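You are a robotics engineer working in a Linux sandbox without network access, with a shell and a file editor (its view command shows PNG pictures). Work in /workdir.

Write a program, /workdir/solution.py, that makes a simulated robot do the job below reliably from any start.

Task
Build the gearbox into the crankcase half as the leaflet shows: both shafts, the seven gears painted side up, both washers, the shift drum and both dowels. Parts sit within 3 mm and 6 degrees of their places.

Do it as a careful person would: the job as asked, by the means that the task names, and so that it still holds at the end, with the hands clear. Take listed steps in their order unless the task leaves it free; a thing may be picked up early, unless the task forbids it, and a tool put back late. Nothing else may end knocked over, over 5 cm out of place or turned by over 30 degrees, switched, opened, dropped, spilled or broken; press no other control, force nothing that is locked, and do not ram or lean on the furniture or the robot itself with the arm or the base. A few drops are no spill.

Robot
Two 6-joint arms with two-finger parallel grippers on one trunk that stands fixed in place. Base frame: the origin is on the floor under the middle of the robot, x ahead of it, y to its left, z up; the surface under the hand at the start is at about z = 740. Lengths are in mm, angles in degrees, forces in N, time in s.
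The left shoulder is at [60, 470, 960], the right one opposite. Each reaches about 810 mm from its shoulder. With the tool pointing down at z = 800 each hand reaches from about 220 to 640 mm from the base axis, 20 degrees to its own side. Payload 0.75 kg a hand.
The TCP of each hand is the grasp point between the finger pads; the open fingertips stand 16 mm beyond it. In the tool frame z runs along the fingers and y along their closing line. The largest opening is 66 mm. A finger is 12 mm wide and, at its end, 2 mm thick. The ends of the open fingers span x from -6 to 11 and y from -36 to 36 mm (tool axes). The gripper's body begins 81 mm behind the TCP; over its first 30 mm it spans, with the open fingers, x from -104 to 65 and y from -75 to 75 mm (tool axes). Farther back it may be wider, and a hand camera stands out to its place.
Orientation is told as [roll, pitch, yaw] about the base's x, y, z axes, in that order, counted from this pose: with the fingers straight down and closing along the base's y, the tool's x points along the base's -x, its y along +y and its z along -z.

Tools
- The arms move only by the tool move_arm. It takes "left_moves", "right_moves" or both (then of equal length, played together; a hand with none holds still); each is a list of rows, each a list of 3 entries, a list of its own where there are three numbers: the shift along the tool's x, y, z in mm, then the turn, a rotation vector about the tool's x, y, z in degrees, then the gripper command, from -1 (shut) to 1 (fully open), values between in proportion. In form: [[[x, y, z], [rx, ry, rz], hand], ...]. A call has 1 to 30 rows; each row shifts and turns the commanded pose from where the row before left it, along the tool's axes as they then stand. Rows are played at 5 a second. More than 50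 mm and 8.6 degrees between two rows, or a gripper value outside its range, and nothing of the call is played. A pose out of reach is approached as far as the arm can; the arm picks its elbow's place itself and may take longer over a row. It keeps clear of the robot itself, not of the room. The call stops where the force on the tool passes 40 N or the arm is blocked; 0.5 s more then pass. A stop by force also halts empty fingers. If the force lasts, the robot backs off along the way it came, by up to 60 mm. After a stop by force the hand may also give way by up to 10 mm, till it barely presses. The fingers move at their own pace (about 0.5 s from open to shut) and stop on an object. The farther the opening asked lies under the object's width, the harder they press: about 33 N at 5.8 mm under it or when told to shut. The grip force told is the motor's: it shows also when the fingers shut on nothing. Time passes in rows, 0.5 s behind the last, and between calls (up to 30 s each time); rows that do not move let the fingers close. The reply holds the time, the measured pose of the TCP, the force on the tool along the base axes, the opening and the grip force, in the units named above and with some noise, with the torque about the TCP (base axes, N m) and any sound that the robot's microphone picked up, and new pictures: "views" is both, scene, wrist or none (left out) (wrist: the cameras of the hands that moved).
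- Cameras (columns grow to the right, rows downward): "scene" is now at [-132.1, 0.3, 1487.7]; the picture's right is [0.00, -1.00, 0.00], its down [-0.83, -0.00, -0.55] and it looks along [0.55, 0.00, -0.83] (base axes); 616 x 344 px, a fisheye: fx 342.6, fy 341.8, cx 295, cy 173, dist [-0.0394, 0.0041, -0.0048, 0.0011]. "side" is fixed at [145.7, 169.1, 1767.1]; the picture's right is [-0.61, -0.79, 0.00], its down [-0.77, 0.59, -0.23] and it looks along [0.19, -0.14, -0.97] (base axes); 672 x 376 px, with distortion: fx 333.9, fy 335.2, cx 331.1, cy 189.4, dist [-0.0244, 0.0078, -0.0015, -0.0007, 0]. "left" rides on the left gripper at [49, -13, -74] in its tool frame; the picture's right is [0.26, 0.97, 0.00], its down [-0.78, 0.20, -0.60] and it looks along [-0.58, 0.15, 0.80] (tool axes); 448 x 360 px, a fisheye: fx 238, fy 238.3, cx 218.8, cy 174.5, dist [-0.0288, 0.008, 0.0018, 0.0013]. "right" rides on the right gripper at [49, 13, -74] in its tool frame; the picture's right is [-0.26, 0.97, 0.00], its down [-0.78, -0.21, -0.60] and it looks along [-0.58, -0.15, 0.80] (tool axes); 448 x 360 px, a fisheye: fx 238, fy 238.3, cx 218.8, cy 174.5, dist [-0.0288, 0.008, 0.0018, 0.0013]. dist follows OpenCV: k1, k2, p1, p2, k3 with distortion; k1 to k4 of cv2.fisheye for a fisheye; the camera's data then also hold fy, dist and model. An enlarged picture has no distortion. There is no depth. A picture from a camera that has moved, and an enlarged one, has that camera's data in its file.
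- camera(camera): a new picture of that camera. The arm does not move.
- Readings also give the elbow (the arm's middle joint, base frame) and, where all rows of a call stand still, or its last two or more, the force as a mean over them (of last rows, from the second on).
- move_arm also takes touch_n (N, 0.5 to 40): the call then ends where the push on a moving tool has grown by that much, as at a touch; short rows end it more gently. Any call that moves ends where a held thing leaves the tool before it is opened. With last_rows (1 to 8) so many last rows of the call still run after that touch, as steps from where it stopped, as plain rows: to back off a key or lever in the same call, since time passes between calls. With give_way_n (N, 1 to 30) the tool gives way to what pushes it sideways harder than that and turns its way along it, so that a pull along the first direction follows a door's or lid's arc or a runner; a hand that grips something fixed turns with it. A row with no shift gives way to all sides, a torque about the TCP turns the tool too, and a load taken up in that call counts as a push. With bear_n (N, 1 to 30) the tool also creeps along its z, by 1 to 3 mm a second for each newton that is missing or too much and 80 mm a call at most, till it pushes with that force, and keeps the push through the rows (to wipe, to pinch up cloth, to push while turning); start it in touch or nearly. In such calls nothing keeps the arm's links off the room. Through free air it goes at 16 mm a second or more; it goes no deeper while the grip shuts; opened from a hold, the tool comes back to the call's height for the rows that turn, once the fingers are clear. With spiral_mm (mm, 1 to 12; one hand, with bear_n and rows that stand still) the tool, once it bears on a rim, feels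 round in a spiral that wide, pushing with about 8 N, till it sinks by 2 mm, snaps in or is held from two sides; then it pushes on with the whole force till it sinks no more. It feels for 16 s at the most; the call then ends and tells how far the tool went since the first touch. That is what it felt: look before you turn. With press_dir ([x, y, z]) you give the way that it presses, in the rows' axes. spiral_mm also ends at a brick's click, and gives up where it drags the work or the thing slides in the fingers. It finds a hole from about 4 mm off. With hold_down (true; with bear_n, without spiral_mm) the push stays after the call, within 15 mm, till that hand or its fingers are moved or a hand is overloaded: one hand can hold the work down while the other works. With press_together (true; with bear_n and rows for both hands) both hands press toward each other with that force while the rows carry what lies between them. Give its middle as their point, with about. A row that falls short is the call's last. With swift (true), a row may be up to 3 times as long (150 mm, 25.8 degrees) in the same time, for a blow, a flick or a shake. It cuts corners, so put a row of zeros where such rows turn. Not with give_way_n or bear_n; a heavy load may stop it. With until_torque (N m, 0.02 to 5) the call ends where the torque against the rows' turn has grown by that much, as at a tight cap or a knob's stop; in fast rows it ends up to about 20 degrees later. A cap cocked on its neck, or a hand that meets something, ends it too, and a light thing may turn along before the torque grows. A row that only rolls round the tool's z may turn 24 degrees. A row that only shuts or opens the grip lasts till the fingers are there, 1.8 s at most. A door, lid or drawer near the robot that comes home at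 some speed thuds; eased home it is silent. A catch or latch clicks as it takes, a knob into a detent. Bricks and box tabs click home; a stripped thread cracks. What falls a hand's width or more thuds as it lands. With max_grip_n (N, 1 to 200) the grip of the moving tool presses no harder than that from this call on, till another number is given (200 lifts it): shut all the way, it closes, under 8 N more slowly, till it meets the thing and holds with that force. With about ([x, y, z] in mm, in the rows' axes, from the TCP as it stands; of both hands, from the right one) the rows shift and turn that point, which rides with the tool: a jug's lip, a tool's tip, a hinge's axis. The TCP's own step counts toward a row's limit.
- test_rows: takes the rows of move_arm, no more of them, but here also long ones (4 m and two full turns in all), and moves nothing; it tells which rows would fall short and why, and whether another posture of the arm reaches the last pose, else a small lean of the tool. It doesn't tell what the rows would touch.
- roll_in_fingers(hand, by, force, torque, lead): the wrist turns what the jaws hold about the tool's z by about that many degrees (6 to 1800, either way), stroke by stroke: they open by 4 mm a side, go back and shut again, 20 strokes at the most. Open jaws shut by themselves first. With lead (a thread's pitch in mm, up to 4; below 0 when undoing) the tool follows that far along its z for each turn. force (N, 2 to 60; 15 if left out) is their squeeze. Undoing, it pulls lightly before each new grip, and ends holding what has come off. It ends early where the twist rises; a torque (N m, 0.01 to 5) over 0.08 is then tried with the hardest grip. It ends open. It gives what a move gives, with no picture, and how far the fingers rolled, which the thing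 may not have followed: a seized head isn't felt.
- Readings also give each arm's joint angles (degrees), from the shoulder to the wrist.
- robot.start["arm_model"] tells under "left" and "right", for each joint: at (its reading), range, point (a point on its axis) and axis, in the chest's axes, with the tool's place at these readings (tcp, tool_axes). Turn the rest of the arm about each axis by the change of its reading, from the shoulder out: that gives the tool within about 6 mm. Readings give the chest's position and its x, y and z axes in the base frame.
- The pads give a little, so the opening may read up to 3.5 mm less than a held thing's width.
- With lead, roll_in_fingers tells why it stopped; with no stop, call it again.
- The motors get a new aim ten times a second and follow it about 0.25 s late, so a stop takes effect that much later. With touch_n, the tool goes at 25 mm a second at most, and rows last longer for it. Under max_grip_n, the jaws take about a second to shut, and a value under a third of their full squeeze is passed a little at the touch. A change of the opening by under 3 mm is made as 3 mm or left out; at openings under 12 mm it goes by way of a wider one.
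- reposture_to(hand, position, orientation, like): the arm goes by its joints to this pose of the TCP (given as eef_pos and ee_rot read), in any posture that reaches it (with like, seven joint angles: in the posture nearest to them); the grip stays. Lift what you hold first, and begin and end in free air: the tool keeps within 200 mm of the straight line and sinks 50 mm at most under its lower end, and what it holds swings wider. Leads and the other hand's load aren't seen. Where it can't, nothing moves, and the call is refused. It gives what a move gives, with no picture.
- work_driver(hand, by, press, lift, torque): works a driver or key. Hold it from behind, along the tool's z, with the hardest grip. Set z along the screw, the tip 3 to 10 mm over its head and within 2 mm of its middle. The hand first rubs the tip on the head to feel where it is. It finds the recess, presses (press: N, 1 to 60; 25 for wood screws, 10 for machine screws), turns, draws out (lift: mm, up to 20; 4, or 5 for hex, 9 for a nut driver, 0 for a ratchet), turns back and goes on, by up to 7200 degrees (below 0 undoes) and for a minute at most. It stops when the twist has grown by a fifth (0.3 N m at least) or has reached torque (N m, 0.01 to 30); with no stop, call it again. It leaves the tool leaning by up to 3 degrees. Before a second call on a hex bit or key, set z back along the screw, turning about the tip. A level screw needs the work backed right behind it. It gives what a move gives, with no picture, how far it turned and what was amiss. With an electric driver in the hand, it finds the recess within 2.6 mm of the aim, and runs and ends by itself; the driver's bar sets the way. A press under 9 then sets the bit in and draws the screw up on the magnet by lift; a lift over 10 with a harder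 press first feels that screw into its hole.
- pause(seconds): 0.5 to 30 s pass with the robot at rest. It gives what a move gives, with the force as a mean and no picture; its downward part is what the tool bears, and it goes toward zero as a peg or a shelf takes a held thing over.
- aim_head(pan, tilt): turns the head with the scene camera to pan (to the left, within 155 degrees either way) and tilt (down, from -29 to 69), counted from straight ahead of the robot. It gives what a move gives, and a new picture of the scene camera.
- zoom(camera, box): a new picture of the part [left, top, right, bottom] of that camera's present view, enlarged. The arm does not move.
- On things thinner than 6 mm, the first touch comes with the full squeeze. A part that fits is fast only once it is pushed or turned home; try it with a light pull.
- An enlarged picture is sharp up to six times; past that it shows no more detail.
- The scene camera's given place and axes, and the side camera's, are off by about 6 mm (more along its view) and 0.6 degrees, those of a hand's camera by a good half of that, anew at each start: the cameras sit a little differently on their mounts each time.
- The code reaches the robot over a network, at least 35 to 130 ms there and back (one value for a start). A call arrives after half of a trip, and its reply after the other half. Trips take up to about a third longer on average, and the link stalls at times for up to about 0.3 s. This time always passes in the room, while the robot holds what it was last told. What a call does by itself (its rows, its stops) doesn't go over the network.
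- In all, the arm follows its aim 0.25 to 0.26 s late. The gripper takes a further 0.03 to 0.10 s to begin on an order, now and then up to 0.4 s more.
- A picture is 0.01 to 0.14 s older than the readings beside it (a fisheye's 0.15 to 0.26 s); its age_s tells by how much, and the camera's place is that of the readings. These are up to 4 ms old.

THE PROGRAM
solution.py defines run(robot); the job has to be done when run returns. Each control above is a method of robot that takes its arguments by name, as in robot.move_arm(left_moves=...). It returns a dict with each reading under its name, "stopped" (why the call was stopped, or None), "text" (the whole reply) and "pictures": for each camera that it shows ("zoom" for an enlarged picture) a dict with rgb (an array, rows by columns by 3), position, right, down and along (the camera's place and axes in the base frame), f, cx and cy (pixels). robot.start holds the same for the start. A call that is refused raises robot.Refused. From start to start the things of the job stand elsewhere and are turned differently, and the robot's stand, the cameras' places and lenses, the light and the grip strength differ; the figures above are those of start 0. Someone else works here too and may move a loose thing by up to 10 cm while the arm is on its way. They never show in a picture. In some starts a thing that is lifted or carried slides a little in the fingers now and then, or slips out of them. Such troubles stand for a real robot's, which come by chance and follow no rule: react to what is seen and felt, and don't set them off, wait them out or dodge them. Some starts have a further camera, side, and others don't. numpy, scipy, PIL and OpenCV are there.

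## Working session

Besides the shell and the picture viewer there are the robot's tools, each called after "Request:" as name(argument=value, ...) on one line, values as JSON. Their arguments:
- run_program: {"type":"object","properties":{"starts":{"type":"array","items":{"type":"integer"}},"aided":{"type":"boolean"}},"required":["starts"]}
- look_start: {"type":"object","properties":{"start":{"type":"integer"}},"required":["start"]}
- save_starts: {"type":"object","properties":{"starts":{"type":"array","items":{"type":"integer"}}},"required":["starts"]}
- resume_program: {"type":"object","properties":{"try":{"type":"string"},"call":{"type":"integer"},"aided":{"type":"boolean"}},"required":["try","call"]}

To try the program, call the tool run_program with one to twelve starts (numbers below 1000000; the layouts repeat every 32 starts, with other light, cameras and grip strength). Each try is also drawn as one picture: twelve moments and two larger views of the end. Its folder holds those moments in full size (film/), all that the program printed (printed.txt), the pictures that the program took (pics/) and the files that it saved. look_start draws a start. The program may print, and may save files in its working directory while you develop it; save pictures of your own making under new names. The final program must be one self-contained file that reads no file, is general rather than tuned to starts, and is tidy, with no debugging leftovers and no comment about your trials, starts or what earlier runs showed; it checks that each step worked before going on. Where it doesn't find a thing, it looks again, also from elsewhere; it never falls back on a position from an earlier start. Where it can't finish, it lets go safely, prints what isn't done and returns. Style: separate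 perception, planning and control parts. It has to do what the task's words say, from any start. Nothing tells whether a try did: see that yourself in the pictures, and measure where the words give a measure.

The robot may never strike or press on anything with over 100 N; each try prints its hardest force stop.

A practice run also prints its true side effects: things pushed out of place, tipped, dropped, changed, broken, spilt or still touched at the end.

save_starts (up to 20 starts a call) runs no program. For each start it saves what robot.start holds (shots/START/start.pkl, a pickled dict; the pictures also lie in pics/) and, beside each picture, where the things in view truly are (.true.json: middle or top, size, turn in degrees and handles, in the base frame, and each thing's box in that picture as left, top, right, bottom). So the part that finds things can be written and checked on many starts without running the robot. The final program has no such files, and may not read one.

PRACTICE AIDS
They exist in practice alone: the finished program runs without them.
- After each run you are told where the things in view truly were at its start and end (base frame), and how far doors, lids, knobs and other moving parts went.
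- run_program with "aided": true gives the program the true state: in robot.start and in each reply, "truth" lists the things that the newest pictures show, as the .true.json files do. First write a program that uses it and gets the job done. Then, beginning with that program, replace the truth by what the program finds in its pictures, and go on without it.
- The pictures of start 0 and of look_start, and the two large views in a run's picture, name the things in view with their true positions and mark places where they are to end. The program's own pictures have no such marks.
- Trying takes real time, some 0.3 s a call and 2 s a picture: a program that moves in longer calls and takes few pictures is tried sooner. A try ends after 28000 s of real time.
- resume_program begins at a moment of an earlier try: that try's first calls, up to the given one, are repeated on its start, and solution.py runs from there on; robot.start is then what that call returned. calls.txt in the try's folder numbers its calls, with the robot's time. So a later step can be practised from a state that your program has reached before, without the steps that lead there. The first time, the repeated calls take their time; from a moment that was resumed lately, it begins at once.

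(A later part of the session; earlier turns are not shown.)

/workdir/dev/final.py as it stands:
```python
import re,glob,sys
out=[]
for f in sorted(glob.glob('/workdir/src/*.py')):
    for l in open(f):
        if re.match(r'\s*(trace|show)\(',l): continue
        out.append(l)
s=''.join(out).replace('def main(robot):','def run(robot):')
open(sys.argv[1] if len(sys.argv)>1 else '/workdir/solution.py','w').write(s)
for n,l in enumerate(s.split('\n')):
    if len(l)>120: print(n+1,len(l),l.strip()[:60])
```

```bash
cd /workdir && cat src/30_perception.py; python3 dev/final.py
```

```text
# ======================================================================================
# Perception
# ======================================================================================

def sample(image, pixels):
    """The image's values at these (column, row) places, interpolated."""
    flat = pixels.reshape(-1, 2).astype(np.float32)
    padded = np.vstack([flat, np.zeros((1024 - len(flat) % 1024, 2), np.float32)]).reshape(-1, 1024, 2)
    values = cv2.remap(image, padded, None, cv2.INTER_LINEAR, borderMode=cv2.BORDER_CONSTANT)
    return values.reshape((-1,) + image.shape[2:])[:len(flat)].reshape(pixels.shape[:-1] + image.shape[2:])


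def stated_pose(picture):
    """The camera's pose in the base frame, as the robot states it."""
    u, _, vt = np.linalg.svd(np.column_stack([picture["right"], picture["down"], picture["along"]]))
    return Pose(picture["position"], u @ vt)


def edge_strength(slope, contrast):
    """How much of a change of colour goes the expected way."""
    signed = np.maximum(*((slope * contrast[..., k, :]).sum(-1) for k in (0, 1)))
    return np.where(contrast.any((-2, -1)), signed, norm(slope, axis=-1))


def shade_gain(rgb):
    """For each pixel, the factor that makes edges in the dark count as much as those in the light."""
    coarse = cv2.resize(rgb.mean(2), (48, 48), interpolation=cv2.INTER_AREA)
    brightest = cv2.GaussianBlur(cv2.dilate(coarse, np.ones((5, 5))), (0, 0), 1)
    return cv2.resize(np.clip(170 / (brightest + 1), 1, 2.2), rgb.shape[1::-1])


class View:
    """A picture, plain (fisheye) or enlarged (no distortion), and the pose it was taken from."""

    def __init__(self, picture, pose, balance=1.0, blockers=()):
        self.rgb = (picture["rgb"] * balance).astype(np.float32)
        self.hsv = cv2.cvtColor(cv2.GaussianBlur(self.rgb, (0, 0), 0.6), cv2.COLOR_RGB2HSV)
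        self.rgb *= 170 / max(np.percentile(self.rgb[::4, ::4].mean(2), 97), 90)
        self.gain = shade_gain(self.rgb)
        self.pose = pose
        self.blockers = list(blockers)
        self.focal = np.array([picture["f"], picture.get("fy", picture["f"])])
        self.centre = np.array([picture["cx"], picture["cy"]])
        self.fisheye = picture["dist"] if picture.get("model") == "fisheye" else None
        self.size = np.array(self.rgb.shape[1::-1])
        self.slopes, self.tints = {}, {}

    def forget(self):
        """Drops the pictures that were worked out from this one; they take much memory."""
        self.slopes, self.tints = {}, {}

    def stretch(self, angle):
        return np.polyval([*self.fisheye[::-1], 1], angle * angle)

    def pixels(self, local):
        """Where points in the camera's own frame appear."""
        if self.fisheye is None:
            return local[..., :2] / np.maximum(local[..., 2:], 1e-3) * self.focal + self.centre
        off_axis = np.hypot(local[..., 0], local[..., 1]) + 1e-9
        angle = np.arctan2(off_axis, local[..., 2])
        return local[..., :2] * (angle * self.stretch(angle) / off_axis)[..., None] * self.focal + self.centre

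    def project(self, points):
        return self.pixels(self.pose.local(points))

    def framed(self, points, border=4):
        local = self.pose.local(points)
        pixels = self.pixels(local)
        inside = ((pixels > border) & (pixels < self.size - 1 - border)).all(-1)
        return inside & (local[..., 2] > 0.55 * norm(local, axis=-1))

    def sees(self, points):
        seen = self.framed(points)
        for blocker in self.blockers:
            seen[seen] = ~blocker.hides(points[seen], self.pose.p)
        return seen

    def scale(self, point):
        """Pixels a millimetre at this point."""
        return self.focal[0] / norm(point - self.pose.p)

    def normals(self, edges):
        """Where the edge points appear, and the direction across each edge in the picture."""
        pixels = self.project(edges.points)
        tangent = self.project(edges.points + edges.tangents * 0.1) - pixels
        across = self.project(edges.points + edges.across * 0.1) - pixels
        normal = unit(tangent[:, ::-1] * [-1, 1])
        return pixels, normal * np.where((normal * across).sum(1) < 0, -1, 1)[:, None]

    def edge_offsets(self, pixels, normal, contrast, reach):
        """How far along its normal each edge lies from where it is expected, and whether it shows."""
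        steps = np.arange(-reach - 1.5, reach + 1.6, 0.5)
        line = pixels[:, None] + normal[:, None] * steps[:, None]
        sideways = (normal[:, ::-1] * [-1, 1])[:, None]
        colours = sum(sample(self.rgb, line + sideways * k) for k in (-1, 0, 1)) / 3
        slope = gaussian_filter1d(colours, 1.3, axis=1, order=1) * 2 / math.sqrt(3)
        strength = edge_strength(slope, contrast[:, None]) * sample(self.gain, pixels)[:, None]
        inner = strength[:, 1:-1]
        peaks = (inner > strength[:, :-2]) & (inner >= strength[:, 2:])
        merit = np.where(peaks, np.minimum(inner, 20) * np.exp(-0.7 * (steps[1:-1] / reach) ** 2), 0)
        best, rows = merit.argmax(1) + 1, np.arange(len(pixels))
        before, top, after = (strength[rows, best + k] for k in (-1, 0, 1))
        offsets = steps[best] + 0.25 * (before - after) / np.minimum(before - 2 * top + after, -1e-6)
        return offsets, (merit.max(1) > 0) & (top > 3.5) & (np.abs(offsets) <= reach)

    def tint(self, colours):
        """A picture that is 1 where one of these colours shows, else 0."""
        if colours not in self.tints:
            self.tints[colours] = np.any([colour.shows(self.hsv) for colour in colours], 0).astype(np.float32)
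        return self.tints[colours]

    def agreement(self, pixels, normal, contrast, blur):
        """From 0 to 1, how well the picture shows edges with these normals at these places."""
        if blur not in self.slopes:
            smooth = cv2.GaussianBlur(self.rgb, (0, 0), blur)
            self.slopes[blur] = [cv2.Sobel(smooth, cv2.CV_32F, dx, 1 - dx) * self.gain[..., None] for dx in (1, 0)]
        right, down = (sample(slope, pixels) for slope in self.slopes[blur])
        x, y = normal.T.astype(np.float32)[..., None]
        across, along = right * x + down * y, down * x - right * y
        strength = np.maximum(edge_strength(across, unit(contrast).astype(np.float32)), 0)
        askew = norm(along, axis=-1) * np.sqrt(strength / (norm(across, axis=-1) + 1e-3))
        return (strength / (np.hypot(strength, askew) + 45 / blur)) ** 2


@dataclass
class Fit:
    """A pose that was fitted to pictures, and how many of the expected edge points agree."""
    pose: Pose
    information: np.ndarray
    matched: int
    expected: int

    @property
    def share(self):
        return self.matched / (self.expected + 8)

    @property
    def evidence(self):
        return self.matched - 0.3 * (self.expected - self.matched)


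def stiffness(*spreads):
    return np.diag(1 / np.square(np.array(spreads, float)))


def align(views, outline, guess, prior, reaches):
    """Moves a thing from the guessed pose till its edges meet those in the pictures.

    outline(view, pose) gives the thing's edges that the view can see. prior is the information
    matrix of the guess, and reaches are the search widths of the rounds, in pixels."""
    pose, information, matched, expected = guess, np.zeros((6, 6)), 0, 0
    for reach in reaches:
        rows, misses, expected = [np.zeros((0, 6))], [np.zeros(0)], 0
        for view in views:
            edges = outline(view, pose)
            if len(edges) < 3:
                continue
            coarseness = np.clip(view.scale(pose.p if norm(pose.p - view.pose.p) > 1 else CASE_MIDDLE) / 2.5, 1, 2)
            pixels, normal = view.normals(edges)
            offsets, found = view.edge_offsets(pixels, normal, edges.contrast, reach * coarseness)
            gain = np.column_stack([((view.project(edges.points + step) - pixels) * normal).sum(1) / 0.05
                                    for step in np.eye(3) * 0.05])
            rows.append(np.hstack([gain, np.cross(edges.points - pose.p, gain) * RAD])[found] / coarseness)
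            misses.append(offsets[found] / coarseness)
            expected += len(edges)
        rows, misses = np.vstack(rows), np.concatenate(misses)
        change, pull = np.zeros(6), prior @ pose.change_to(guess)
        for width in (0.8, 0.6, 0.4, 0.4, 0.4):
            weights = 2.5 / (1 + ((misses - rows @ change) / (reach * width)) ** 2) ** 2
            information = rows.T @ (rows * weights[:, None])
            change = np.linalg.solve(information + prior, rows.T @ (weights * misses) + pull)
        pose = pose.nudged(change)
        matched = int((np.abs(misses - rows @ change) < 0.8).sum())
    return Fit(pose, information, matched, expected)


def distinct_best(scores, places, spacing, count):
    """Indices of the best scores whose places lie at least `spacing` apart."""
    chosen, scores = [], np.array(scores, float)
    while len(chosen) < count and np.isfinite(scores.max(initial=-np.inf)):
        chosen.append(scores.argmax())
        scores[norm(places - places[chosen[-1]], axis=1) < spacing] = -np.inf
    return chosen


def locate_camera(views, prior, reaches=(5, 3, 2, 2)):
    """The true pose of the camera that took these views, from the crankcase's edges in them."""
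    camera = views[0].pose
    edges = Edges.join([CASE_EDGES])
    seen = {id(view): edges[view.sees(edges.points)].placed(Pose(-camera.p)) for view in views}
    fit = align(views, lambda view, pose: seen[id(view)].placed(pose), Pose(camera.p), prior, reaches)
    fit.pose = Pose(camera.p) @ fit.pose.inverse() @ camera
    return fit


def box_round(view, points, least):
    """A square of the picture, within its frame, that holds these points."""
    pixels = view.project(points)
    low, high = pixels.min(0), pixels.max(0)
    half = min(max((high - low).max() / 2 + 6, least), view.size.min() / 2 - 1)
    middle = np.clip((low + high) / 2, half, view.size - 1 - half)
    return [int(v) for v in (*(middle - half), *(middle + half))]


def white_balance(view):
    """The gains of red, green and blue that give the crankcase's floor its usual grey."""
    floor = grid([-45, -30, 30, 45], [-60, -40, -20, 0], [CASE_FLOOR_Z])
    floor = floor[view.sees(floor)]
    if len(floor) < 4:
        return np.ones(3)
    colours = sample(cv2.blur(view.rgb, (3, 3)), view.project(floor)) + 1
    return np.array([1.05, 1, 0.95]) / np.median(colours / colours[:, 1:2], 0)


def search_camera(view, prior):
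    """Like locate_camera, for a camera that may be turned by several degrees."""
    camera = view.pose
    edges = CASE_EDGES[view.sees(CASE_EDGES.points)][::2]
    if len(edges) < 20:
        return Fit(camera, np.zeros((6, 6)), 0, 0)
    turns = grid(np.arange(-8, 8.1, 0.8), np.arange(-8, 8.1, 0.8), np.arange(-8, 8.1, 2))
    matrices = Rotation.from_rotvec(turns, degrees=True).as_matrix()
    pixels = view.pixels(camera.local(edges.points) @ matrices)
    scores = view.agreement(pixels, view.normals(edges)[1], edges.contrast, 1.5).sum(1)
    fits = []
    for k in distinct_best(scores, turns[:, :2], 1.5, 4):
        view.pose = Pose(camera.p, camera.R @ matrices[k])
        for reaches in ((8, 6, 4), (4, 3, 2, 2)):
            fit = locate_camera([view], prior, reaches)
            view.pose = fit.pose
        fits.append(fit)
    view.pose = camera
    return max(fits, key=lambda fit: fit.matched)


def find_case(view):
    """The bench frame in the base frame, from a view whose pose is given in the base frame."""
    step = 2.5
    xs, ys = np.arange(150, 900, step), np.arange(-600, 600, step)
    pixels = view.project(grid(xs, ys, [RIM_Z])).reshape(len(xs), len(ys), 2)
    plan = cv2.GaussianBlur(sample(view.rgb.mean(2), pixels), (0, 0), 1.2)
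    slopes = np.stack([cv2.Sobel(plan, cv2.CV_32F, k, 1 - k) for k in (0, 1)])
    slopes /= norm(slopes, axis=0) + 40
    rim = CASE_EDGES[CASE_EDGES.points[:, 2] > RIM_Z - 1]
    scores, places = [], []
    for yaw in range(0, 360, 4):
        edges = rim.placed(Pose(R=about_z(yaw)))
        kernels = np.zeros((2, 121, 121), np.float32)
        i, j = np.round(edges.points[:, :2] / step).astype(int).T + 60
        kernels[:, i, j] = (edges.across[:, :2] * np.sign(edges.contrast[:, 0, :1])).T
        score = sum(cv2.filter2D(s, -1, k, borderType=cv2.BORDER_CONSTANT) for s, k in zip(slopes, kernels))
        i, j = np.unravel_index(score.argmax(), score.shape)
        scores.append(score[i, j])
        places.append((xs[i], ys[j], yaw))
    fits = []
    for k in distinct_best(scores, np.array(places), 6, 6):
        guess = Pose((*places[k][:2], 0), about_z(places[k][2]))
        fits.append(align([view], lambda v, pose: CASE_EDGES.placed(pose), guess,
                          stiffness(30, 30, 0.01, 0.001, 0.001, 5), (4, 3, 2, 1.5, 1.5)))
    return max(fits, key=lambda fit: fit.matched)


class ArmModel:
    """Where an arm's tool and camera truly are for given joint readings.

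    It learns 17 numbers from pictures of the crankcase: the joints' offsets, the place and lean
    of the arm's foot, and the camera's seat on the gripper."""
    PRIOR = stiffness(*[2.5] * 6, 15, 15, 4, 0.3, 0.3, 4, 4, 4, 0.4, 0.4, 0.4)
    SCATTER = np.array([0.35, 0.35, 0.35, 0.08, 0.08, 0.08])

    def __init__(self, hand, base, mount):
        self.hand, self.stated_mount = hand, mount
        self.stated_foot = base @ Pose(shoulder(hand))
        self.sightings = []
        self.fingers = Pose()
        self.covariance = np.linalg.inv(self.PRIOR)
        self.adopt(np.zeros(17))

    def adopt(self, numbers):
        self.numbers, self.offsets = numbers, numbers[:6]
        self.foot = self.stated_foot.nudged(np.append(numbers[6:11], 0))
        self.base = self.foot @ Pose(-shoulder(self.hand))
        self.mount = self.stated_mount.nudged(numbers[11:])

    def gripper(self, q):
        return self.base @ forward(self.hand, q + self.offsets)[0]

    def tool(self, q):
        return self.gripper(q) @ self.fingers

    def camera(self, q):
        return self.gripper(q) @ self.mount

    def joints(self, tool):
        return inverse(self.hand, self.base.inverse() @ tool @ self.fingers.inverse()) - self.offsets

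    def jacobian(self, q, point):
        """How a point that rides with the tool moves and turns for a degree of each joint."""
        _, axes, pivots = forward(self.hand, q + self.offsets)
        axes = axes @ self.base.R.T
        return np.hstack([np.cross(axes, point - self.base.apply(pivots)) * RAD, axes]).T

    def sensitivity(self, q):
        tool = self.gripper(q)
        eye = tool.apply(self.mount.p)
        level = np.eye(3)[:2]
        lean = np.hstack([np.cross(level, eye - self.foot.p) * RAD, level]).T
        return np.hstack([self.jacobian(q, eye), np.eye(6)[:, :3], lean, np.kron(np.eye(2), tool.R)])

    def doubt(self, q):
        """Covariance of the camera's predicted pose."""
        H = self.sensitivity(q)
        return H @ self.covariance @ H.T + np.diag(self.SCATTER**2) * 4

    def learn(self, q, fit):
        """Takes in a sighting. Those from postures near the newest one count most."""
        self.sightings.append((q, fit))
        weights = []
        for q_then, seen in self.sightings:
            scatter = np.diag((self.SCATTER * min(1, 0.2 + np.abs(q_then - q).max() / 12)) ** 2)
            weights.append(np.linalg.solve(np.eye(6) + seen.information @ scatter, seen.information))
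        for _ in range(3 if len(self.sightings) < 12 else 1):
            normal, pull = self.PRIOR.copy(), -self.PRIOR @ self.numbers
            for (q_then, seen), weight in zip(self.sightings, weights):
                H, miss = self.sensitivity(q_then), self.camera(q_then).change_to(seen.pose)
                if len(self.sightings) >= 12 and q_then is not q:
                    weight = weight / (1 + miss @ weight @ miss / 60)
                normal += H.T @ weight @ H
                pull += H.T @ weight @ miss
            self.covariance = np.linalg.inv(normal)
            self.adopt(self.numbers + self.covariance @ pull)
```

```bash
cd /workdir && ls && wc -l src/*.py && ls runs | tail -15
```

```text
__pycache__
dev
pics
runs
shots
solution.py
src
src_old1
src_old10
src_old11
src_old2
src_old3
src_old4
src_old5
src_old6
src_old7
src_old8
src_old9
start0
view
    18 src/00_head.py
   164 src/10_geometry.py
    88 src/20_models.py
   377 src/22_parts.py
   105 src/24_bench.py
   333 src/30_perception.py
    86 src/32_partfit.py
   331 src/34_finder.py
   457 src/40_planning.py
   247 src/50_control.py
   572 src/60_job.py
  2778 total
032_start228
033_start106
034_start106
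035_start232
035_start233
035_start234
035_start235
035_start236
035_start237
035_start238
035_start239
035_start240
035_start241
035_start242
035_start243
```

```bash
cd /workdir && cat src/60_job.py
```

```text
# ======================================================================================
# The job: looking round the workplace, and fitting the parts
# ======================================================================================

class Workplace:
    """The arms, the bench and the parts. It moves the arms about and keeps track of the parts."""

    def __init__(self, robot):
        self.robot = robot
        self.arms = {hand: Arm(robot, hand) for hand in SIDES}
        self.parts = gearbox()
        self.working = None
        self.snags = np.zeros((0, 3))
        self.hunches, self.letdowns = [], []
        self.looks = 0
        self.surroundings = self.bench = self.scene = self.scene_balance = None

    def relief(self, *without):
        """The bench with all parts but these, and with the places where the fingers have met something."""
        return self.bench.with_parts([part for part in self.parts if part not in without]).with_points(self.snags)

    def missing(self, shape=None):
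        return [part for part in self.parts if part.pose is None and shape in (None, part.shape)]

    def set_up(self):
        """Finds the crankcase, the leaflet and the parts, and learns where the arms truly are."""
        for arm in self.arms.values():
            arm.anchor()
            arm.follow([PARKED])
        base = self.find_bench()
        for arm in self.arms.values():
            arm.model = ArmModel(arm.hand, base, arm.stated_mount)
        unseen = self.scan_scene(False)
        for arm in self.arms.values():
            self.calibrate(arm)
        self.comb(self.low_places, 6, False, unseen)
        self.comb(self.low_places, 10, True)

    def find_bench(self):
        """Places the scene camera and the fixed things. Returns the base frame in the bench frame."""
        for pan, tilt in ((0, 52), (8, 46), (-8, 58)):
            picture = self.robot.aim_head(pan=pan, tilt=tilt)["pictures"]["scene"]
            base = find_case(View(picture, stated_pose(picture))).pose.inverse()
            self.scene = View(picture, base @ stated_pose(picture))
            zoomed = self.robot.zoom(camera="scene", box=box_round(self.scene, CASE_EDGES.points, 60))
            close = View(zoomed["pictures"]["zoom"], self.scene.pose)
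            fit = locate_camera([close], stiffness(10, 10, 15, 0.7, 0.7, 0.7))
            trace("case", fit.matched, fit.expected, base.inverse().p)
            if fit.share > 0.5:
                self.scene.pose = close.pose = fit.pose
                self.scene_balance = white_balance(close)
                self.scene.blockers = [Relief.of_surroundings(base, None).with_crankcase()]
                self.surroundings = Relief.of_surroundings(base, find_leaflet(self.scene).pose)
                self.bench = self.surroundings.with_crankcase()
                return base
        raise Trouble("the crankcase is not to be seen")

    def calibrate(self, arm):
        self.use(arm)
        for _ in range(12):
            self.travel(arm, survey_posture(arm.model, self.relief(), arm.q))
            view = self.look(arm)
            if len(arm.model.sightings) >= 7:
                arm.balance = arm.balance * white_balance(view)
                return
        raise Trouble(f"the {arm.hand} hand's camera does not find the crankcase")

    def use(self, arm):
        """Parks the arm that has been working, unless it is this one."""
        if self.working not in (None, arm):
            self.travel(self.working, PARKED)
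        if arm and arm is not self.working:
            arm.anchor()
        self.working = arm

    def travel(self, arm, q, part=None, held=None):
        points = gripper_points(arm.width)[::3]
        if part:
            points = np.vstack([points, held.apply(part.shape.hull)])
        postures = route(arm.model, self.relief(part), arm.q, q, points, arm.payload)
        if postures is None:
            raise Trouble("there is no free way")
        arm.follow(postures, pace=15 if part else 45, still=2)

    def look(self, arm, part=None):
        """A picture from the hand's camera. Where the crankcase shows in it, the arm learns from it."""
        view = arm.picture()
        view.blockers = [Fingers(arm.tool, arm.width), *self.parts]
        doubt = arm.model.doubt(arm.q)
        loose = stiffness(20, 20, 20, 5, 5, 5)
        if np.sqrt(np.diag(doubt)[3:]).max() > 0.4:
            fit = search_camera(view, loose)
        else:
            fit = locate_camera([view], np.linalg.inv(doubt))
            guess, view.pose = view.pose, fit.pose
            fit = locate_camera([view], loose, (2, 1.5))
            view.pose = guess
        trace("look", arm.hand, fit.matched, fit.expected, view.pose.change_to(fit.pose))
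        if fit.matched > 50 and fit.share > 0.5:
            arm.model.learn(arm.q, fit)
        view.pose = arm.model.camera(arm.q)
        view.blockers = [Fingers(arm.tool, arm.width), self.bench, *(p for p in self.parts if p is not part)]
        return view

    def close_up(self, arm, view, points):
        points = points[view.framed(points)]
        if len(points) == 0:
            return view
        close = arm.picture(box_round(view, points, 40))
        close.blockers = view.blockers
        return close

    def places(self, wanted):
        """The wanted ones of places all over the mat, at the height of a small part."""
        places = grid(np.arange(*MAT[:2], 10), np.arange(*MAT[2:], 10), [0])
        places[:, 2] = self.bench.height(places) + 12
        return places[wanted(places)]

    def view_of(self, points, frame, distance, slant):
        """An enlarged view that holds the frame, from where a hand's camera sees these points well."""
        self.looks += 1
        options = [(*lookout(arm.model, self.relief(), points, distance, slant, self.looks), arm)
                   for arm in self.arms.values()]
        _, q, arm = min(options, key=lambda option: option[0] + (option[2] is not self.working))
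        if q is None:
            return None
        self.use(arm)
        self.travel(arm, q)
        return self.close_up(arm, self.look(arm), frame)

    def identify(self, views, wanted, tumbled):
        """Gives the missing parts the poses in which these views show them.

        Where parts may have tumbled there is more to mistake for them, so each sighting gets a close look."""
        for shape in (COUNTERSHAFT, MAIN_SHAFT, *GEARS.values(), DRUM, WASHER, DOWEL):
            for sighting in search(views, self.parts, shape, wanted, tumbled)[:4] if self.missing(shape) else []:
                for part in self.missing(shape)[:1]:
                    if tumbled and sighting.merit > least_merit(shape) - 0.13:
                        self.inspect(part, sighting.pose)
                    elif sighting.merit > least_merit(shape):
                        part.pose = sighting.pose
                        trace("found", part.name, part.pose.p, part.pose.axis)

    def inspect(self, part, pose):
        """Takes a close look at a pose that the part may have. What shows there is kept as a hunch."""
        def near(places):
            return norm(places[..., :2] - middle[:2], axis=-1) < 15

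        shape, middle = part.shape, pose.apply(part.shape.middle)
        if sum(near(hunch.pose.apply(shape.middle)) for owner, hunch in self.hunches if owner is part) > 1:
            return
        hull = pose.apply(shape.hull[::3])
        frame = middle + (hull - middle) * 1.2 + circle(len(hull)) * 10
        view = self.view_of(hull[hull[:, 2] > middle[2]], frame, 200, 28)
        found = search([view], self.parts, shape, near, True) if view else []
        hunch = found[0] if found else Sighting(pose, 0.0)
        hunch.merit -= 0.1 * sum(near(place) for owner, place in self.letdowns if owner is shape)
        self.hunches.append((part, hunch))
        trace("inspected", part.name, middle, round(hunch.merit, 2), hunch.pose.apply(shape.middle), hunch.pose.axis)
        show(part, view, hunch.pose, balance=self.working.balance) if view else None
        if hunch.merit > least_merit(shape) + 0.05:
            part.pose = hunch.pose

    def open_places(self, places):
        return self.surroundings.height(places, 3) <= MAT_Z

    def low_places(self, places):
        return self.open_places(places) & (self.bench.height(places, -2) < RACK_Z + 2)

    def scan_scene(self, tumbled):
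        """Looks for the missing parts with the scene camera. Returns the places that it cannot see."""
        self.use(None)
        views = []
        for corner in grid([-213, -10], [-360, -141, 79], [MAT_Z]):
            box = box_round(self.scene, corner + grid([0, 205], [0, 219], [0, 50]), 40)
            picture = self.robot.zoom(camera="scene", box=box)["pictures"]["zoom"]
            views.append(View(picture, self.scene.pose, self.scene_balance, [self.bench, *self.parts]))
        self.identify(views, self.low_places, tumbled)
        places = self.places(self.low_places)
        return places[~np.any([view.sees(places - UP * 10) for view in views], 0)]

    def comb(self, wanted, looks, tumbled, places=None):
        """Looks at the wanted places, or just at these of them, with the hands' cameras till no part is missing."""
        places = self.places(wanted) if places is None else places
        for _ in range(looks):
            if not self.missing() or len(places) == 0:
                return
            near = norm(places[:, None, :2] - places[:, :2], axis=2) < 85
            near = near[near.sum(1).argmax()]
            trace("comb", places[near].mean(0), len(places), near.sum())
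            view = self.view_of(places[near][::4], places[near].mean(0) + circle(12) * 105, 250, 12)
            if view:
                self.identify([view], wanted, tumbled)
            places = places[~view.sees(places) if view else ~near]

    def best_hunch(self, part, leniency):
        """The likeliest pose that close looks have given for the part, if it falls short by no more than this."""
        hunches = [hunch for owner, hunch in self.hunches if owner is part]
        best = max(hunches, key=lambda hunch: hunch.merit, default=None)
        return best.pose if best and best.merit > least_merit(part.shape) - leniency else None

    def find_again(self, part):
        """Looks for a part that is not where it was: in the seats near there, round about, and then everywhere."""
        def nearby(places):
            return self.open_places(places) & (norm(places[..., :2] - last_seen[:2], axis=-1) < 125)

        last_seen = CASE_MIDDLE if part.last_seen is None else part.last_seen
        self.hunches = []
        for seat in sorted(open_seats(self.parts, part.shape), key=lambda seat: norm(seat.pose.p - last_seen)):
            if part.pose is None and norm((seat.pose.p - last_seen)[:2]) < 30:
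                self.inspect(part, seat.pose.raised(20 if seat.carrier else 0))
        self.comb(nearby, 4, True)
        if part.pose is None and not self.best_hunch(part, 0):
            self.comb(self.low_places, 4, True, self.scan_scene(True))
        if not self.best_hunch(part, 0.05):
            self.comb(self.open_places, 8, True)
        part.pose = part.pose or self.best_hunch(part, 0.2)
        if part.pose is None:
            raise Vanished("it is nowhere to be seen")
        for twin in self.parts:
            if twin.shape is part.shape and not twin.fitted and twin.seat.holds(part.pose):
                part.pose, twin.pose, twin.fitted = twin.pose, part.pose, True
                trace("found seated", twin.name)
                return

    def measure(self, arm, part):
        """Measures a loose part from close by. Tells whether it is there."""
        view, relief = self.look(arm, part), self.relief(part)
        first = measure_resting([view], part.shape, settled(relief, part.shape, part.pose), 12)
        close = self.close_up(arm, view, first.pose.apply(part.shape.hull))
        fit = measure_closely(close, relief, part.shape, first.pose)
        trace("measure", part.name, first.matched, first.expected, fit.matched, fit.expected, round(likeness(close, part.shape, fit.pose), 2), fit.pose.p, fit.pose.axis, "moved", fit.pose.p - part.pose.p)
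        show(part, close, fit.pose)
        there = merit(close, part.shape, fit) > 0.38 or fit.share > 0.65 or merit(view, part.shape, first) > 0.52
        if there:
            part.pose = fit.pose
        return there

    def measure_held(self, arm, part, held):
        """The pose in the tool's frame of the part that the arm holds; None if it cannot be made out."""
        shape, part.pose = part.shape, arm.tool @ held
        view = self.look(arm, part)
        tool, guess = arm.tool, arm.tool @ held
        sunk = [guess.raised(-depth) for depth in ((0, 16, 32) if shape.length > 50 else (0,))]
        starts = [start for pose in sunk for start in slid_poses(view, shape, tool, pose, 9, range(-36, 37, 12))]
        rough = measure_held(view, shape, tool, guess, starts).pose
        close = self.close_up(arm, view, np.vstack([guess.apply(shape.hull), rough.apply(shape.hull)]))
        starts = [start for pose in (guess, rough) for start in slid_poses(close, shape, tool, pose, 2.5)]
        fit = measure_held(close, shape, tool, guess, starts)
        if fit.share < 0.7:
            slid = [guess.shifted(tool.R @ shift) for shift in grid([-5, 0, 5], [0], [-5, 0, 5])]
            slid += [guess.raised(-depth) for depth in range(10, 41, 5) if shape.length > 50]
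            starts = [start for pose in slid for start in slid_poses(close, shape, tool, pose, 2.5, range(-24, 25, 12))]
            fit = measure_held(close, shape, tool, guess, [fit.pose, *starts])
        if fit.share > 0.5:
            off_middle = tool.local(fit.pose.along(fit.pose.local(tool.apply(PINCH))[2]))[1]
            arm.model.fingers = arm.model.fingers.shifted([0, 0.6 * off_middle, 0])
        now = arm.tool.inverse() @ fit.pose
        trace("held", part.name, fit.matched, fit.expected, "shift", now.p - held.p, "turn", turn_vector(swing(held.axis, now.axis)), "w", arm.width)
        show(part, close, fit.pose, tool=tool, guess=guess, width=arm.width, balance=arm.balance)
        return now if fit.share > 0.25 else None

    def measure_seated(self, arm, part, seat):
        """Measures a part that was left in this seat. Tells whether it is there."""
        view = self.look(arm, part)
        close = self.close_up(arm, view, seat.pose.apply(part.shape.hull))
        fit = measure_seated([close], part.shape, seat)
        trace("seated", part.name, fit.matched, fit.expected, round(likeness(close, part.shape, fit.pose), 2), fit.pose.p - seat.pose.p, fit.pose.axis)
        show(part, close, fit.pose)
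        part.pose = fit.pose
        return fit.share > 0.25


class Fitter:
    """Takes the parts up and fits them, one after the other."""
    CARRIES, TROUBLES = 16, 8  # the most for one part
    ENTRIES = ((0, False), (0, False), (1.7, False), (-1.7, False), (0, True), (0, True))  # shift of aim, feeling round
< truncated lines 278-282 >
...     self.models = [arm.model for arm in workplace.arms.values()]

    def loose(self):
        return [part for part in self.parts if part.pose is not None and not part.fitted]

    def plan_for(self, part, pose, seat, *without):
        others = [other for other in self.loose() if other not in (part, *without)]
        if any(other.is_over(part.shape, place) for other in others for place in (pose, seat.pose)):
            return None
        return plan_carry(self.models, self.place.relief(part, *without), part.shape, pose, seat)

    def neighbours(self, part):
        """The loose parts near this one or near its seat, the nearest first."""
        def gap(other):
            apart = min(norm((other.middle - place)[:2]) for place in (part.middle, part.seat.pose.p))
            return apart - other.shape.length / 2

        return sorted((other for other in self.loose() if other is not part and gap(other) < 100), key=gap)

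    def plan(self, part):
        """The next carry or drag towards fitting this part, and what it moves: the part, or one that is in the way.

        Of two like parts, the handier one is taken, unless the other has got caught up on the shafts."""
        twins = [twin for twin in self.loose() if twin.shape is part.shape]
        twins = [twin for twin in twins if twin.middle[2] > RIM_Z + 15] or twins
        options = [(twin, pose) for twin in twins for pose in like_poses(part.shape, twin.pose)]
        plans = [(self.plan_for(twin, pose, part.seat), twin, pose) for twin, pose in options]
        carry, twin, pose = min(plans, key=lambda plan: cost_of(plan[0]))
        twin.pose = part.pose
        part.pose = pose
        if carry is None or carry.take.cost + carry.take.grasp.cost > 2.5:
            for other in self.neighbours(part)[:3]:
                gain = min(cost_of(carry), 99) - cost_of(self.plan_for(part, part.pose, part.seat, other))
                relief = self.place.relief(other)
                clearing = gain > 2 and plan_clearing(self.models, relief, other, part.middle, gain - 1)
                if clearing:
                    trace("plan clearing", other.name, round(gain, 1), round(clearing.cost, 1), clearing.seat.pose.p)
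                    return other, clearing
        if carry is None or (carry.take.cost > 8 and part.drags < 3):
            drag = plan_drag(self.models, self.place.relief(part), part.shape, part.pose)
            if drag:
                trace("plan drag", part.name, round(cost_of(carry), 1), round(drag.take.cost, 1), drag.shift, drag.take.tool.axis)
                return part, drag
        if carry is None and len(self.place.snags):
            self.place.snags = self.place.snags[:0]
            return self.plan(part)
        if carry is None:
            self.place.letdowns.append((part.shape, part.middle))
            part.last_seen, part.pose = part.middle, None
            raise Trouble("there is no way to take it")
        trace("plan", part.name, carry.take.model.hand, round(carry.take.cost, 1), round(carry.leave.cost, 1), "lean", round(angle_between(carry.take.tool.axis, -UP)), round(angle_between(carry.leave.tool.axis, -UP)), carry.take.grasp.grip.height, carry.take.grasp.roll, "" if carry.seat is part.seat else ("via", carry.seat.pose.p))
        return part, carry

    def approach(self, arm, part, stance):
        """Brings the open hand over the part and measures it there. Returns the stance that suits it then."""
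        arm.opening = OPEN
        for _ in range(3):
            over = stance.tool.raised(height_over_pinch(part.pose, stance.grasp) + HOVER)
            self.place.travel(arm, arm.model.joints(over))
            if not self.place.measure(arm, part):
                self.place.letdowns.append((part.shape, part.middle))
                raise Lost("it is not where it was seen")
            planned = stance.tool
            stance = pick_stance(arm.model, self.place.relief(part), part.pose, stance.grasp, planned)
            if stance is None:
                raise Trouble("it cannot be taken as planned")
            if norm(planned.change_to(stance.tool)[3:]) < 15:
                break
        return stance

    def take(self, arm, part, stance):
        """Grips the part and draws it out of what it stands in. Returns the grasp that came of it."""
        stance = self.approach(arm, part, stance)
        aim, grasp, top = stance.tool, stance.grasp, height_over_pinch(part.pose, stance.grasp)
        arm.opening = stance.opening
        arm.settle(aim.raised(top + 16), PINCH, 1.8, 6)
        if top > 12:
            arm.go_straight(aim.raised(10))
        arm.settle(aim.raised(6), PINCH, 0.9, 4)
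        if grasp.grip.ledge is not None:
            left = arm.slide(aim.raised(-4), PINCH, 2.5, 6.5, 0.9) - 4
            if not grasp.grip.offset:
                arm.ease()
        else:
            left = arm.slide(aim, PINCH, 4, 6, 0.9)
        trace("at part", round(left, 1), arm.miss(aim, PINCH), arm.force)
        if left > 4:
            tips = gripper_points(stance.opening)
            self.place.snags = np.vstack([self.place.snags, arm.tool.apply(tips[tips[:, 2] > FINGERTIP - 1])])
            raise Lost("the fingers met something on their way down")
        arm.grip(0)
        trace("gripped", arm.width, arm.miss(aim, PINCH), arm.force)
        if not -4 < arm.width - grasp.grip.width < 1.5:
            arm.grip(stance.opening)
            self.place.letdowns.append((part.shape, part.middle))
            raise Lost("the fingers did not close on it")
        arm.held_width, arm.payload = arm.width, part.shape.weight
        self.place.snags, self.place.letdowns = self.place.snags[:0], []
        height = grasp.held.local(PINCH)[2]
        free = [0, 1, 0] if abs(grasp.held.axis[1]) > 0.5 else [1, 0, 1]
        middle, axis = arm.tool.local(part.pose.along(height)), unit(part.pose.axis @ arm.tool.R * free)
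        middle[1] = grasp.grip.offset
        held = Pose(middle - axis * height, swing(grasp.held.axis, axis) @ grasp.held.R)
        sunk = self.place.relief(part).height(part.pose.p) - part.pose.p[2]
        if sunk > 5 and part.pose.axis[2] > 0.95:
            arm.slide(arm.tool.raised(sunk + 1), held.p, 6, 22, 1.5, 0.5)
        return Grasp(part.shape, grasp.grip, held)

    def bring(self, arm, part, grasp, stance, seat):
        """Carries the part over the seat and measures how it sits in the fingers.

        Returns the stance that suits that."""
        relief, final = self.place.relief(part), seat is part.seat
        if seat.carrier:
            top = seat.carrier.pose.along(seat.carrier.shape.length)
            seat = Seat(Pose((*top[:2], seat.pose.p[2])), seat.mouth, seat.carrier)
        for attempt in range(3):
            hover = 22 + 8 * (part.shape.length > 50) + 12 * (attempt == 2)
            over = stance.tool.raised(seat.mouth - (stance.tool @ grasp.held).p[2] + hover)
            self.place.travel(arm, arm.model.joints(over), part, grasp.held)
            matters = seat.depth or (part.shape.slender and seat.pose.axis[2] > 0.5)
            held = self.place.measure_held(arm, part, grasp.held) if matters else grasp.held
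            if held is None:
                continue
            grasp.held = held
            planned, stance = stance.tool, seat_stance(arm.model, relief, seat, grasp, stance.tool)
            if stance is None:
                raise Misheld("it sits badly in the fingers")
            trace("replanned", round(stance.cost, 1), planned.change_to(stance.tool))
            if norm(planned.change_to(stance.tool)[3:]) < 8 or attempt == 2:
                return stance
        if final:
            raise Misheld("it cannot be made out in the fingers")
        return stance

    def insert(self, arm, part, stance, seat, shift, feel):
        """Lowers the part into its seat. If it does not go in at once, it may feel for the way.

        The aim is shifted along the tool's x, the way in which the camera is least sure of the part."""
        aim, held = stance.tool.shifted(unit(stance.tool.R[:, 0] * [1, 1, 0]) * shift), stance.grasp.held
        foot, depth = held.p, seat.mouth - (aim @ held).p[2]
        arm.settle(aim.raised(depth + 11), foot, 2.0, 5)
        if seat.depth == 0:
            arm.settle(aim.raised(5), foot, 3, 3)
            arm.slide(aim.raised(-2), foot, 2.5, 7, 0.9, 1.5)
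        else:
            entered = arm.enter(aim.raised(depth), foot, 0.9 if seat.carrier else 0.5)
            trace("entered", 0 if entered else 9, arm.miss(aim.raised(depth), foot), arm.force)
            if not entered and feel:
                arm.feel_in(3, 6)
                now = self.place.measure_held(arm, part, held)
                if now and angle_between(now.axis, held.axis) < 8:
                    aim, foot = aim.shifted(aim.R @ (foot - now.p)), now.p
                    miss = arm.miss(aim.raised(depth), foot)
                    entered = miss[2] > 2.5 and norm(miss[:2]) < 5
            if not entered:
                raise Trouble("it does not find its way in")
            left = arm.slide(aim, foot, 12 if seat.carrier else 4, 11, 2 if seat.carrier else 1, 0.7)
            trace("down", round(left, 1), arm.miss(aim, foot), arm.force)
            if left > max(3.5, depth - 8):
                raise Trouble("it does not go in")
        if arm.force[2] + arm.payload > 4:
            arm.ease()

    def let_go(self, arm, part, stance, seat):
        """Opens the hand, draws it off, and looks whether the part has stayed in its seat."""
        arm.grip(stance.opening)
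        part.pose = seat.pose
        top = max(seat.mouth, seat.pose.apply(part.shape.hull)[:, 2].max())
        arm.rise(top - arm.tool.apply(PINCH)[2] + 25)
        arm.grip(OPEN)
        if seat is not part.seat:
            return
        if not self.place.measure_seated(arm, part, seat):
            raise Lost("it is not in its seat")
        part.fitted = part.pose.p[2] < seat.pose.p[2] + 3

    def deliver(self, arm, part, grasp, stance, seat):
        """Leaves the part that the arm holds in a seat."""
        for attempt, entry in enumerate(self.ENTRIES, 1):
            try:
                stance = self.bring(arm, part, grasp, stance, seat)
                self.insert(arm, part, stance, seat, *entry)
                break
            except Trouble as trouble:
                trace("TROUBLE holding", trouble)
                if isinstance(trouble, (Lost, Misheld)):
                    raise
                arm.rise(15)
                if attempt == len(self.ENTRIES):
                    raise
        self.let_go(arm, part, stance, seat)

    def set_aside(self, arm, part, grasp):
        """Puts the part that the arm holds down in a free place, to be taken anew."""
        relief = self.place.relief(part)
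        for tilt in (0, 90):
            seats = spare_seats(relief, part.shape, tilt)
            options = [(seat_stance(arm.model, relief, seat, grasp), seat) for seat in seats]
            stance, seat = min(options, key=lambda option: cost_of(option[0]), default=(None, None))
            if stance:
                self.deliver(arm, part, grasp, stance, seat)
                return

    def carry(self, arm, part, plan):
        """Takes the part to the planned seat, or else to a free place.

        Fingers that may have closed on a fitted part in its stead do not take it anywhere."""
        grasp = self.take(arm, part, plan.take)
        try:
            self.deliver(arm, part, grasp, plan.leave, plan.seat)
        finally:
            pinch = arm.tool.apply(PINCH)
            if arm.held_width is not None and not any(other.fitted and other.is_at(pinch) for other in self.parts):
                self.set_aside(arm, part, grasp)

    def drag(self, arm, part, plan):
        """Draws the part along under the shut fingertips, and looks where it has got to."""
        aim, tip, start = plan.take.tool, plan.take.grasp.held.p, part.pose
        part.drags += 1
        arm.grip(0)
        self.place.travel(arm, arm.model.joints(aim.raised(HOVER)))
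        self.place.look(arm)
        arm.settle(aim.raised(8), tip, 1.2, 4)
        if arm.slide(aim.raised(-6), tip, 2.5, 6.5, 0.9) > 10:
            raise Lost("the fingers met something on their way down")
        trace("on part", arm.miss(aim, tip), arm.force)
        arm.wipe(plan.shift + unit(plan.shift) * 5, 4)
        self.withdraw(arm)
        part.last_seen, part.pose, self.place.hunches = part.middle, None, []
        self.place.inspect(part, start.shifted(plan.shift))
        if part.pose is None:
            self.place.letdowns.append((part.shape, part.last_seen))
            raise Trouble("it has not come along with the fingertips")

    def carry_out(self, part, plan):
        """If the plan goes wrong, the hand is taken away empty, and a part that is lost will be looked for."""
        arm = self.place.arms[plan.take.model.hand]
        try:
            self.place.use(arm)
            if isinstance(plan, Drag):
                self.drag(arm, part, plan)
            else:
                self.carry(arm, part, plan)
        except Trouble as trouble:
            if isinstance(trouble, (Lost, Halted)) or arm.held_width is not None:
                part.last_seen, part.pose = arm.tool.apply(PINCH), None
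            self.withdraw(arm)
            raise

    def withdraw(self, arm):
        """Takes the hand up and away, empty."""
        if arm.opening == 0 and arm.width > 1:
            arm.grip(min(OPEN, arm.width + 8))
        points = arm.tool.apply(gripper_points(OPEN))
        clear = np.maximum(self.place.relief().height(points, 3) + 3, TRAVEL_Z)
        arm.rise(max(20, (clear - points[:, 2]).max()))
        arm.grip(OPEN)

    def install(self, part):
        """Tries till the part is seen in its seat. Tells whether it is."""
        troubles = 0
        for _ in range(self.CARRIES):
            try:
                for lost in self.place.missing():
                    if lost is part or lost.last_seen is not None:
                        self.place.find_again(lost)
                if not part.fitted:
                    self.carry_out(*self.plan(part))
            except Trouble as trouble:
                print(f"{part.name}: {trouble}")
                trace("TROUBLE", part.name, trouble)
                troubles += trouble.tries
            if part.fitted or troubles >= self.TROUBLES:
                break
        return part.fitted


def main(robot):
    workplace = Workplace(robot)
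    try:
        workplace.set_up()
        fitter = Fitter(workplace)
        for part in workplace.parts:
            if not fitter.install(part):
                break
        workplace.use(None)
    except Trouble as trouble:
        print(f"Stopped: {trouble}")
    undone = [part.name for part in workplace.parts if not part.fitted]
    print("Not fitted: " + ", ".join(undone) if undone else "The gearbox is built.")
```

```bash
cd /workdir && grep -n "Edges.join(\[CASE_EDGES\])" -B12 -A14 src/30_perception.py; grep -n "tool_turn" src/*.py; grep -n "def tool_turn" -A8 src/*.py; grep -n "def grip" -A16 src/50_control.py; grep -n "\.grip(" src/*.py
```

```text
177-def distinct_best(scores, places, spacing, count):
178-    """Indices of the best scores whose places lie at least `spacing` apart."""
179-    chosen, scores = [], np.array(scores, float)
180-    while len(chosen) < count and np.isfinite(scores.max(initial=-np.inf)):
181-        chosen.append(scores.argmax())
182-        scores[norm(places - places[chosen[-1]], axis=1) < spacing] = -np.inf
183-    return chosen
184-
185-
186-def locate_camera(views, prior, reaches=(5, 3, 2, 2)):
187-    """The true pose of the camera that took these views, from the crankcase's edges in them."""
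188-    camera = views[0].pose
189:    edges = Edges.join([CASE_EDGES])
190-    seen = {id(view): edges[view.sees(edges.points)].placed(Pose(-camera.p)) for view in views}
191-    fit = align(views, lambda view, pose: seen[id(view)].placed(pose), Pose(camera.p), prior, reaches)
192-    fit.pose = Pose(camera.p) @ fit.pose.inverse() @ camera
193-    return fit
194-
195-
196-def box_round(view, points, least):
197-    """A square of the picture, within its frame, that holds these points."""
198-    pixels = view.project(points)
199-    low, high = pixels.min(0), pixels.max(0)
200-    half = min(max((high - low).max() / 2 + 6, least), view.size.min() / 2 - 1)
201-    middle = np.clip((low + high) / 2, half, view.size - 1 - half)
202-    return [int(v) for v in (*(middle - half), *(middle + half))]
203-
src/10_geometry.py:158:def tool_turn(heading, tilt):
src/40_planning.py:71:        R = tool_turn(0, tilt).T
src/40_planning.py:334:                                             turn([roll, 0, 0]) @ tool_turn(0, tilt).T)) for tilt, roll in leans]
src/10_geometry.py:158:def tool_turn(heading, tilt):
src/10_geometry.py-159-    """Fingers down, hand camera behind them as seen along the heading, then tilted forward.
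src/10_geometry.py-160-
src/10_geometry.py-161-    The closing line of the fingers stays level."""
src/10_geometry.py-162-    return about_z(heading) @ about_y(-tilt) @ FINGERS_DOWN
src/10_geometry.py-163-
src/10_geometry.py-164-
233:    def grip(self, opening, force=200):
234-        self.opening, self.held_width, self.payload = opening, None, 0.0
235-        self.send([self.command] * 2, max_grip_n=force)
236-
237-    def picture(self, box=None):
238-        """A view from the hand's camera, placed by the arm's model."""
239-        if box is None:
240-            picture = self.robot.camera(camera=self.hand)["pictures"][self.hand]
241-        else:
242-            picture = self.robot.zoom(camera=self.hand, box=box)["pictures"]["zoom"]
243-        self.reading = stated_pose(picture) @ self.stated_mount.inverse()
244-        self.q = inverse(self.hand, self.reading)
245-        return View(picture, self.model.camera(self.q), self.balance)
246-
247-
src/60_job.py:372:        arm.grip(0)
src/60_job.py:375:            arm.grip(stance.opening)
src/60_job.py:448:        arm.grip(stance.opening)
src/60_job.py:452:        arm.grip(OPEN)
src/60_job.py:502:        arm.grip(0)
src/60_job.py:535:            arm.grip(min(OPEN, arm.width + 8))
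src/60_job.py:539:        arm.grip(OPEN)
```

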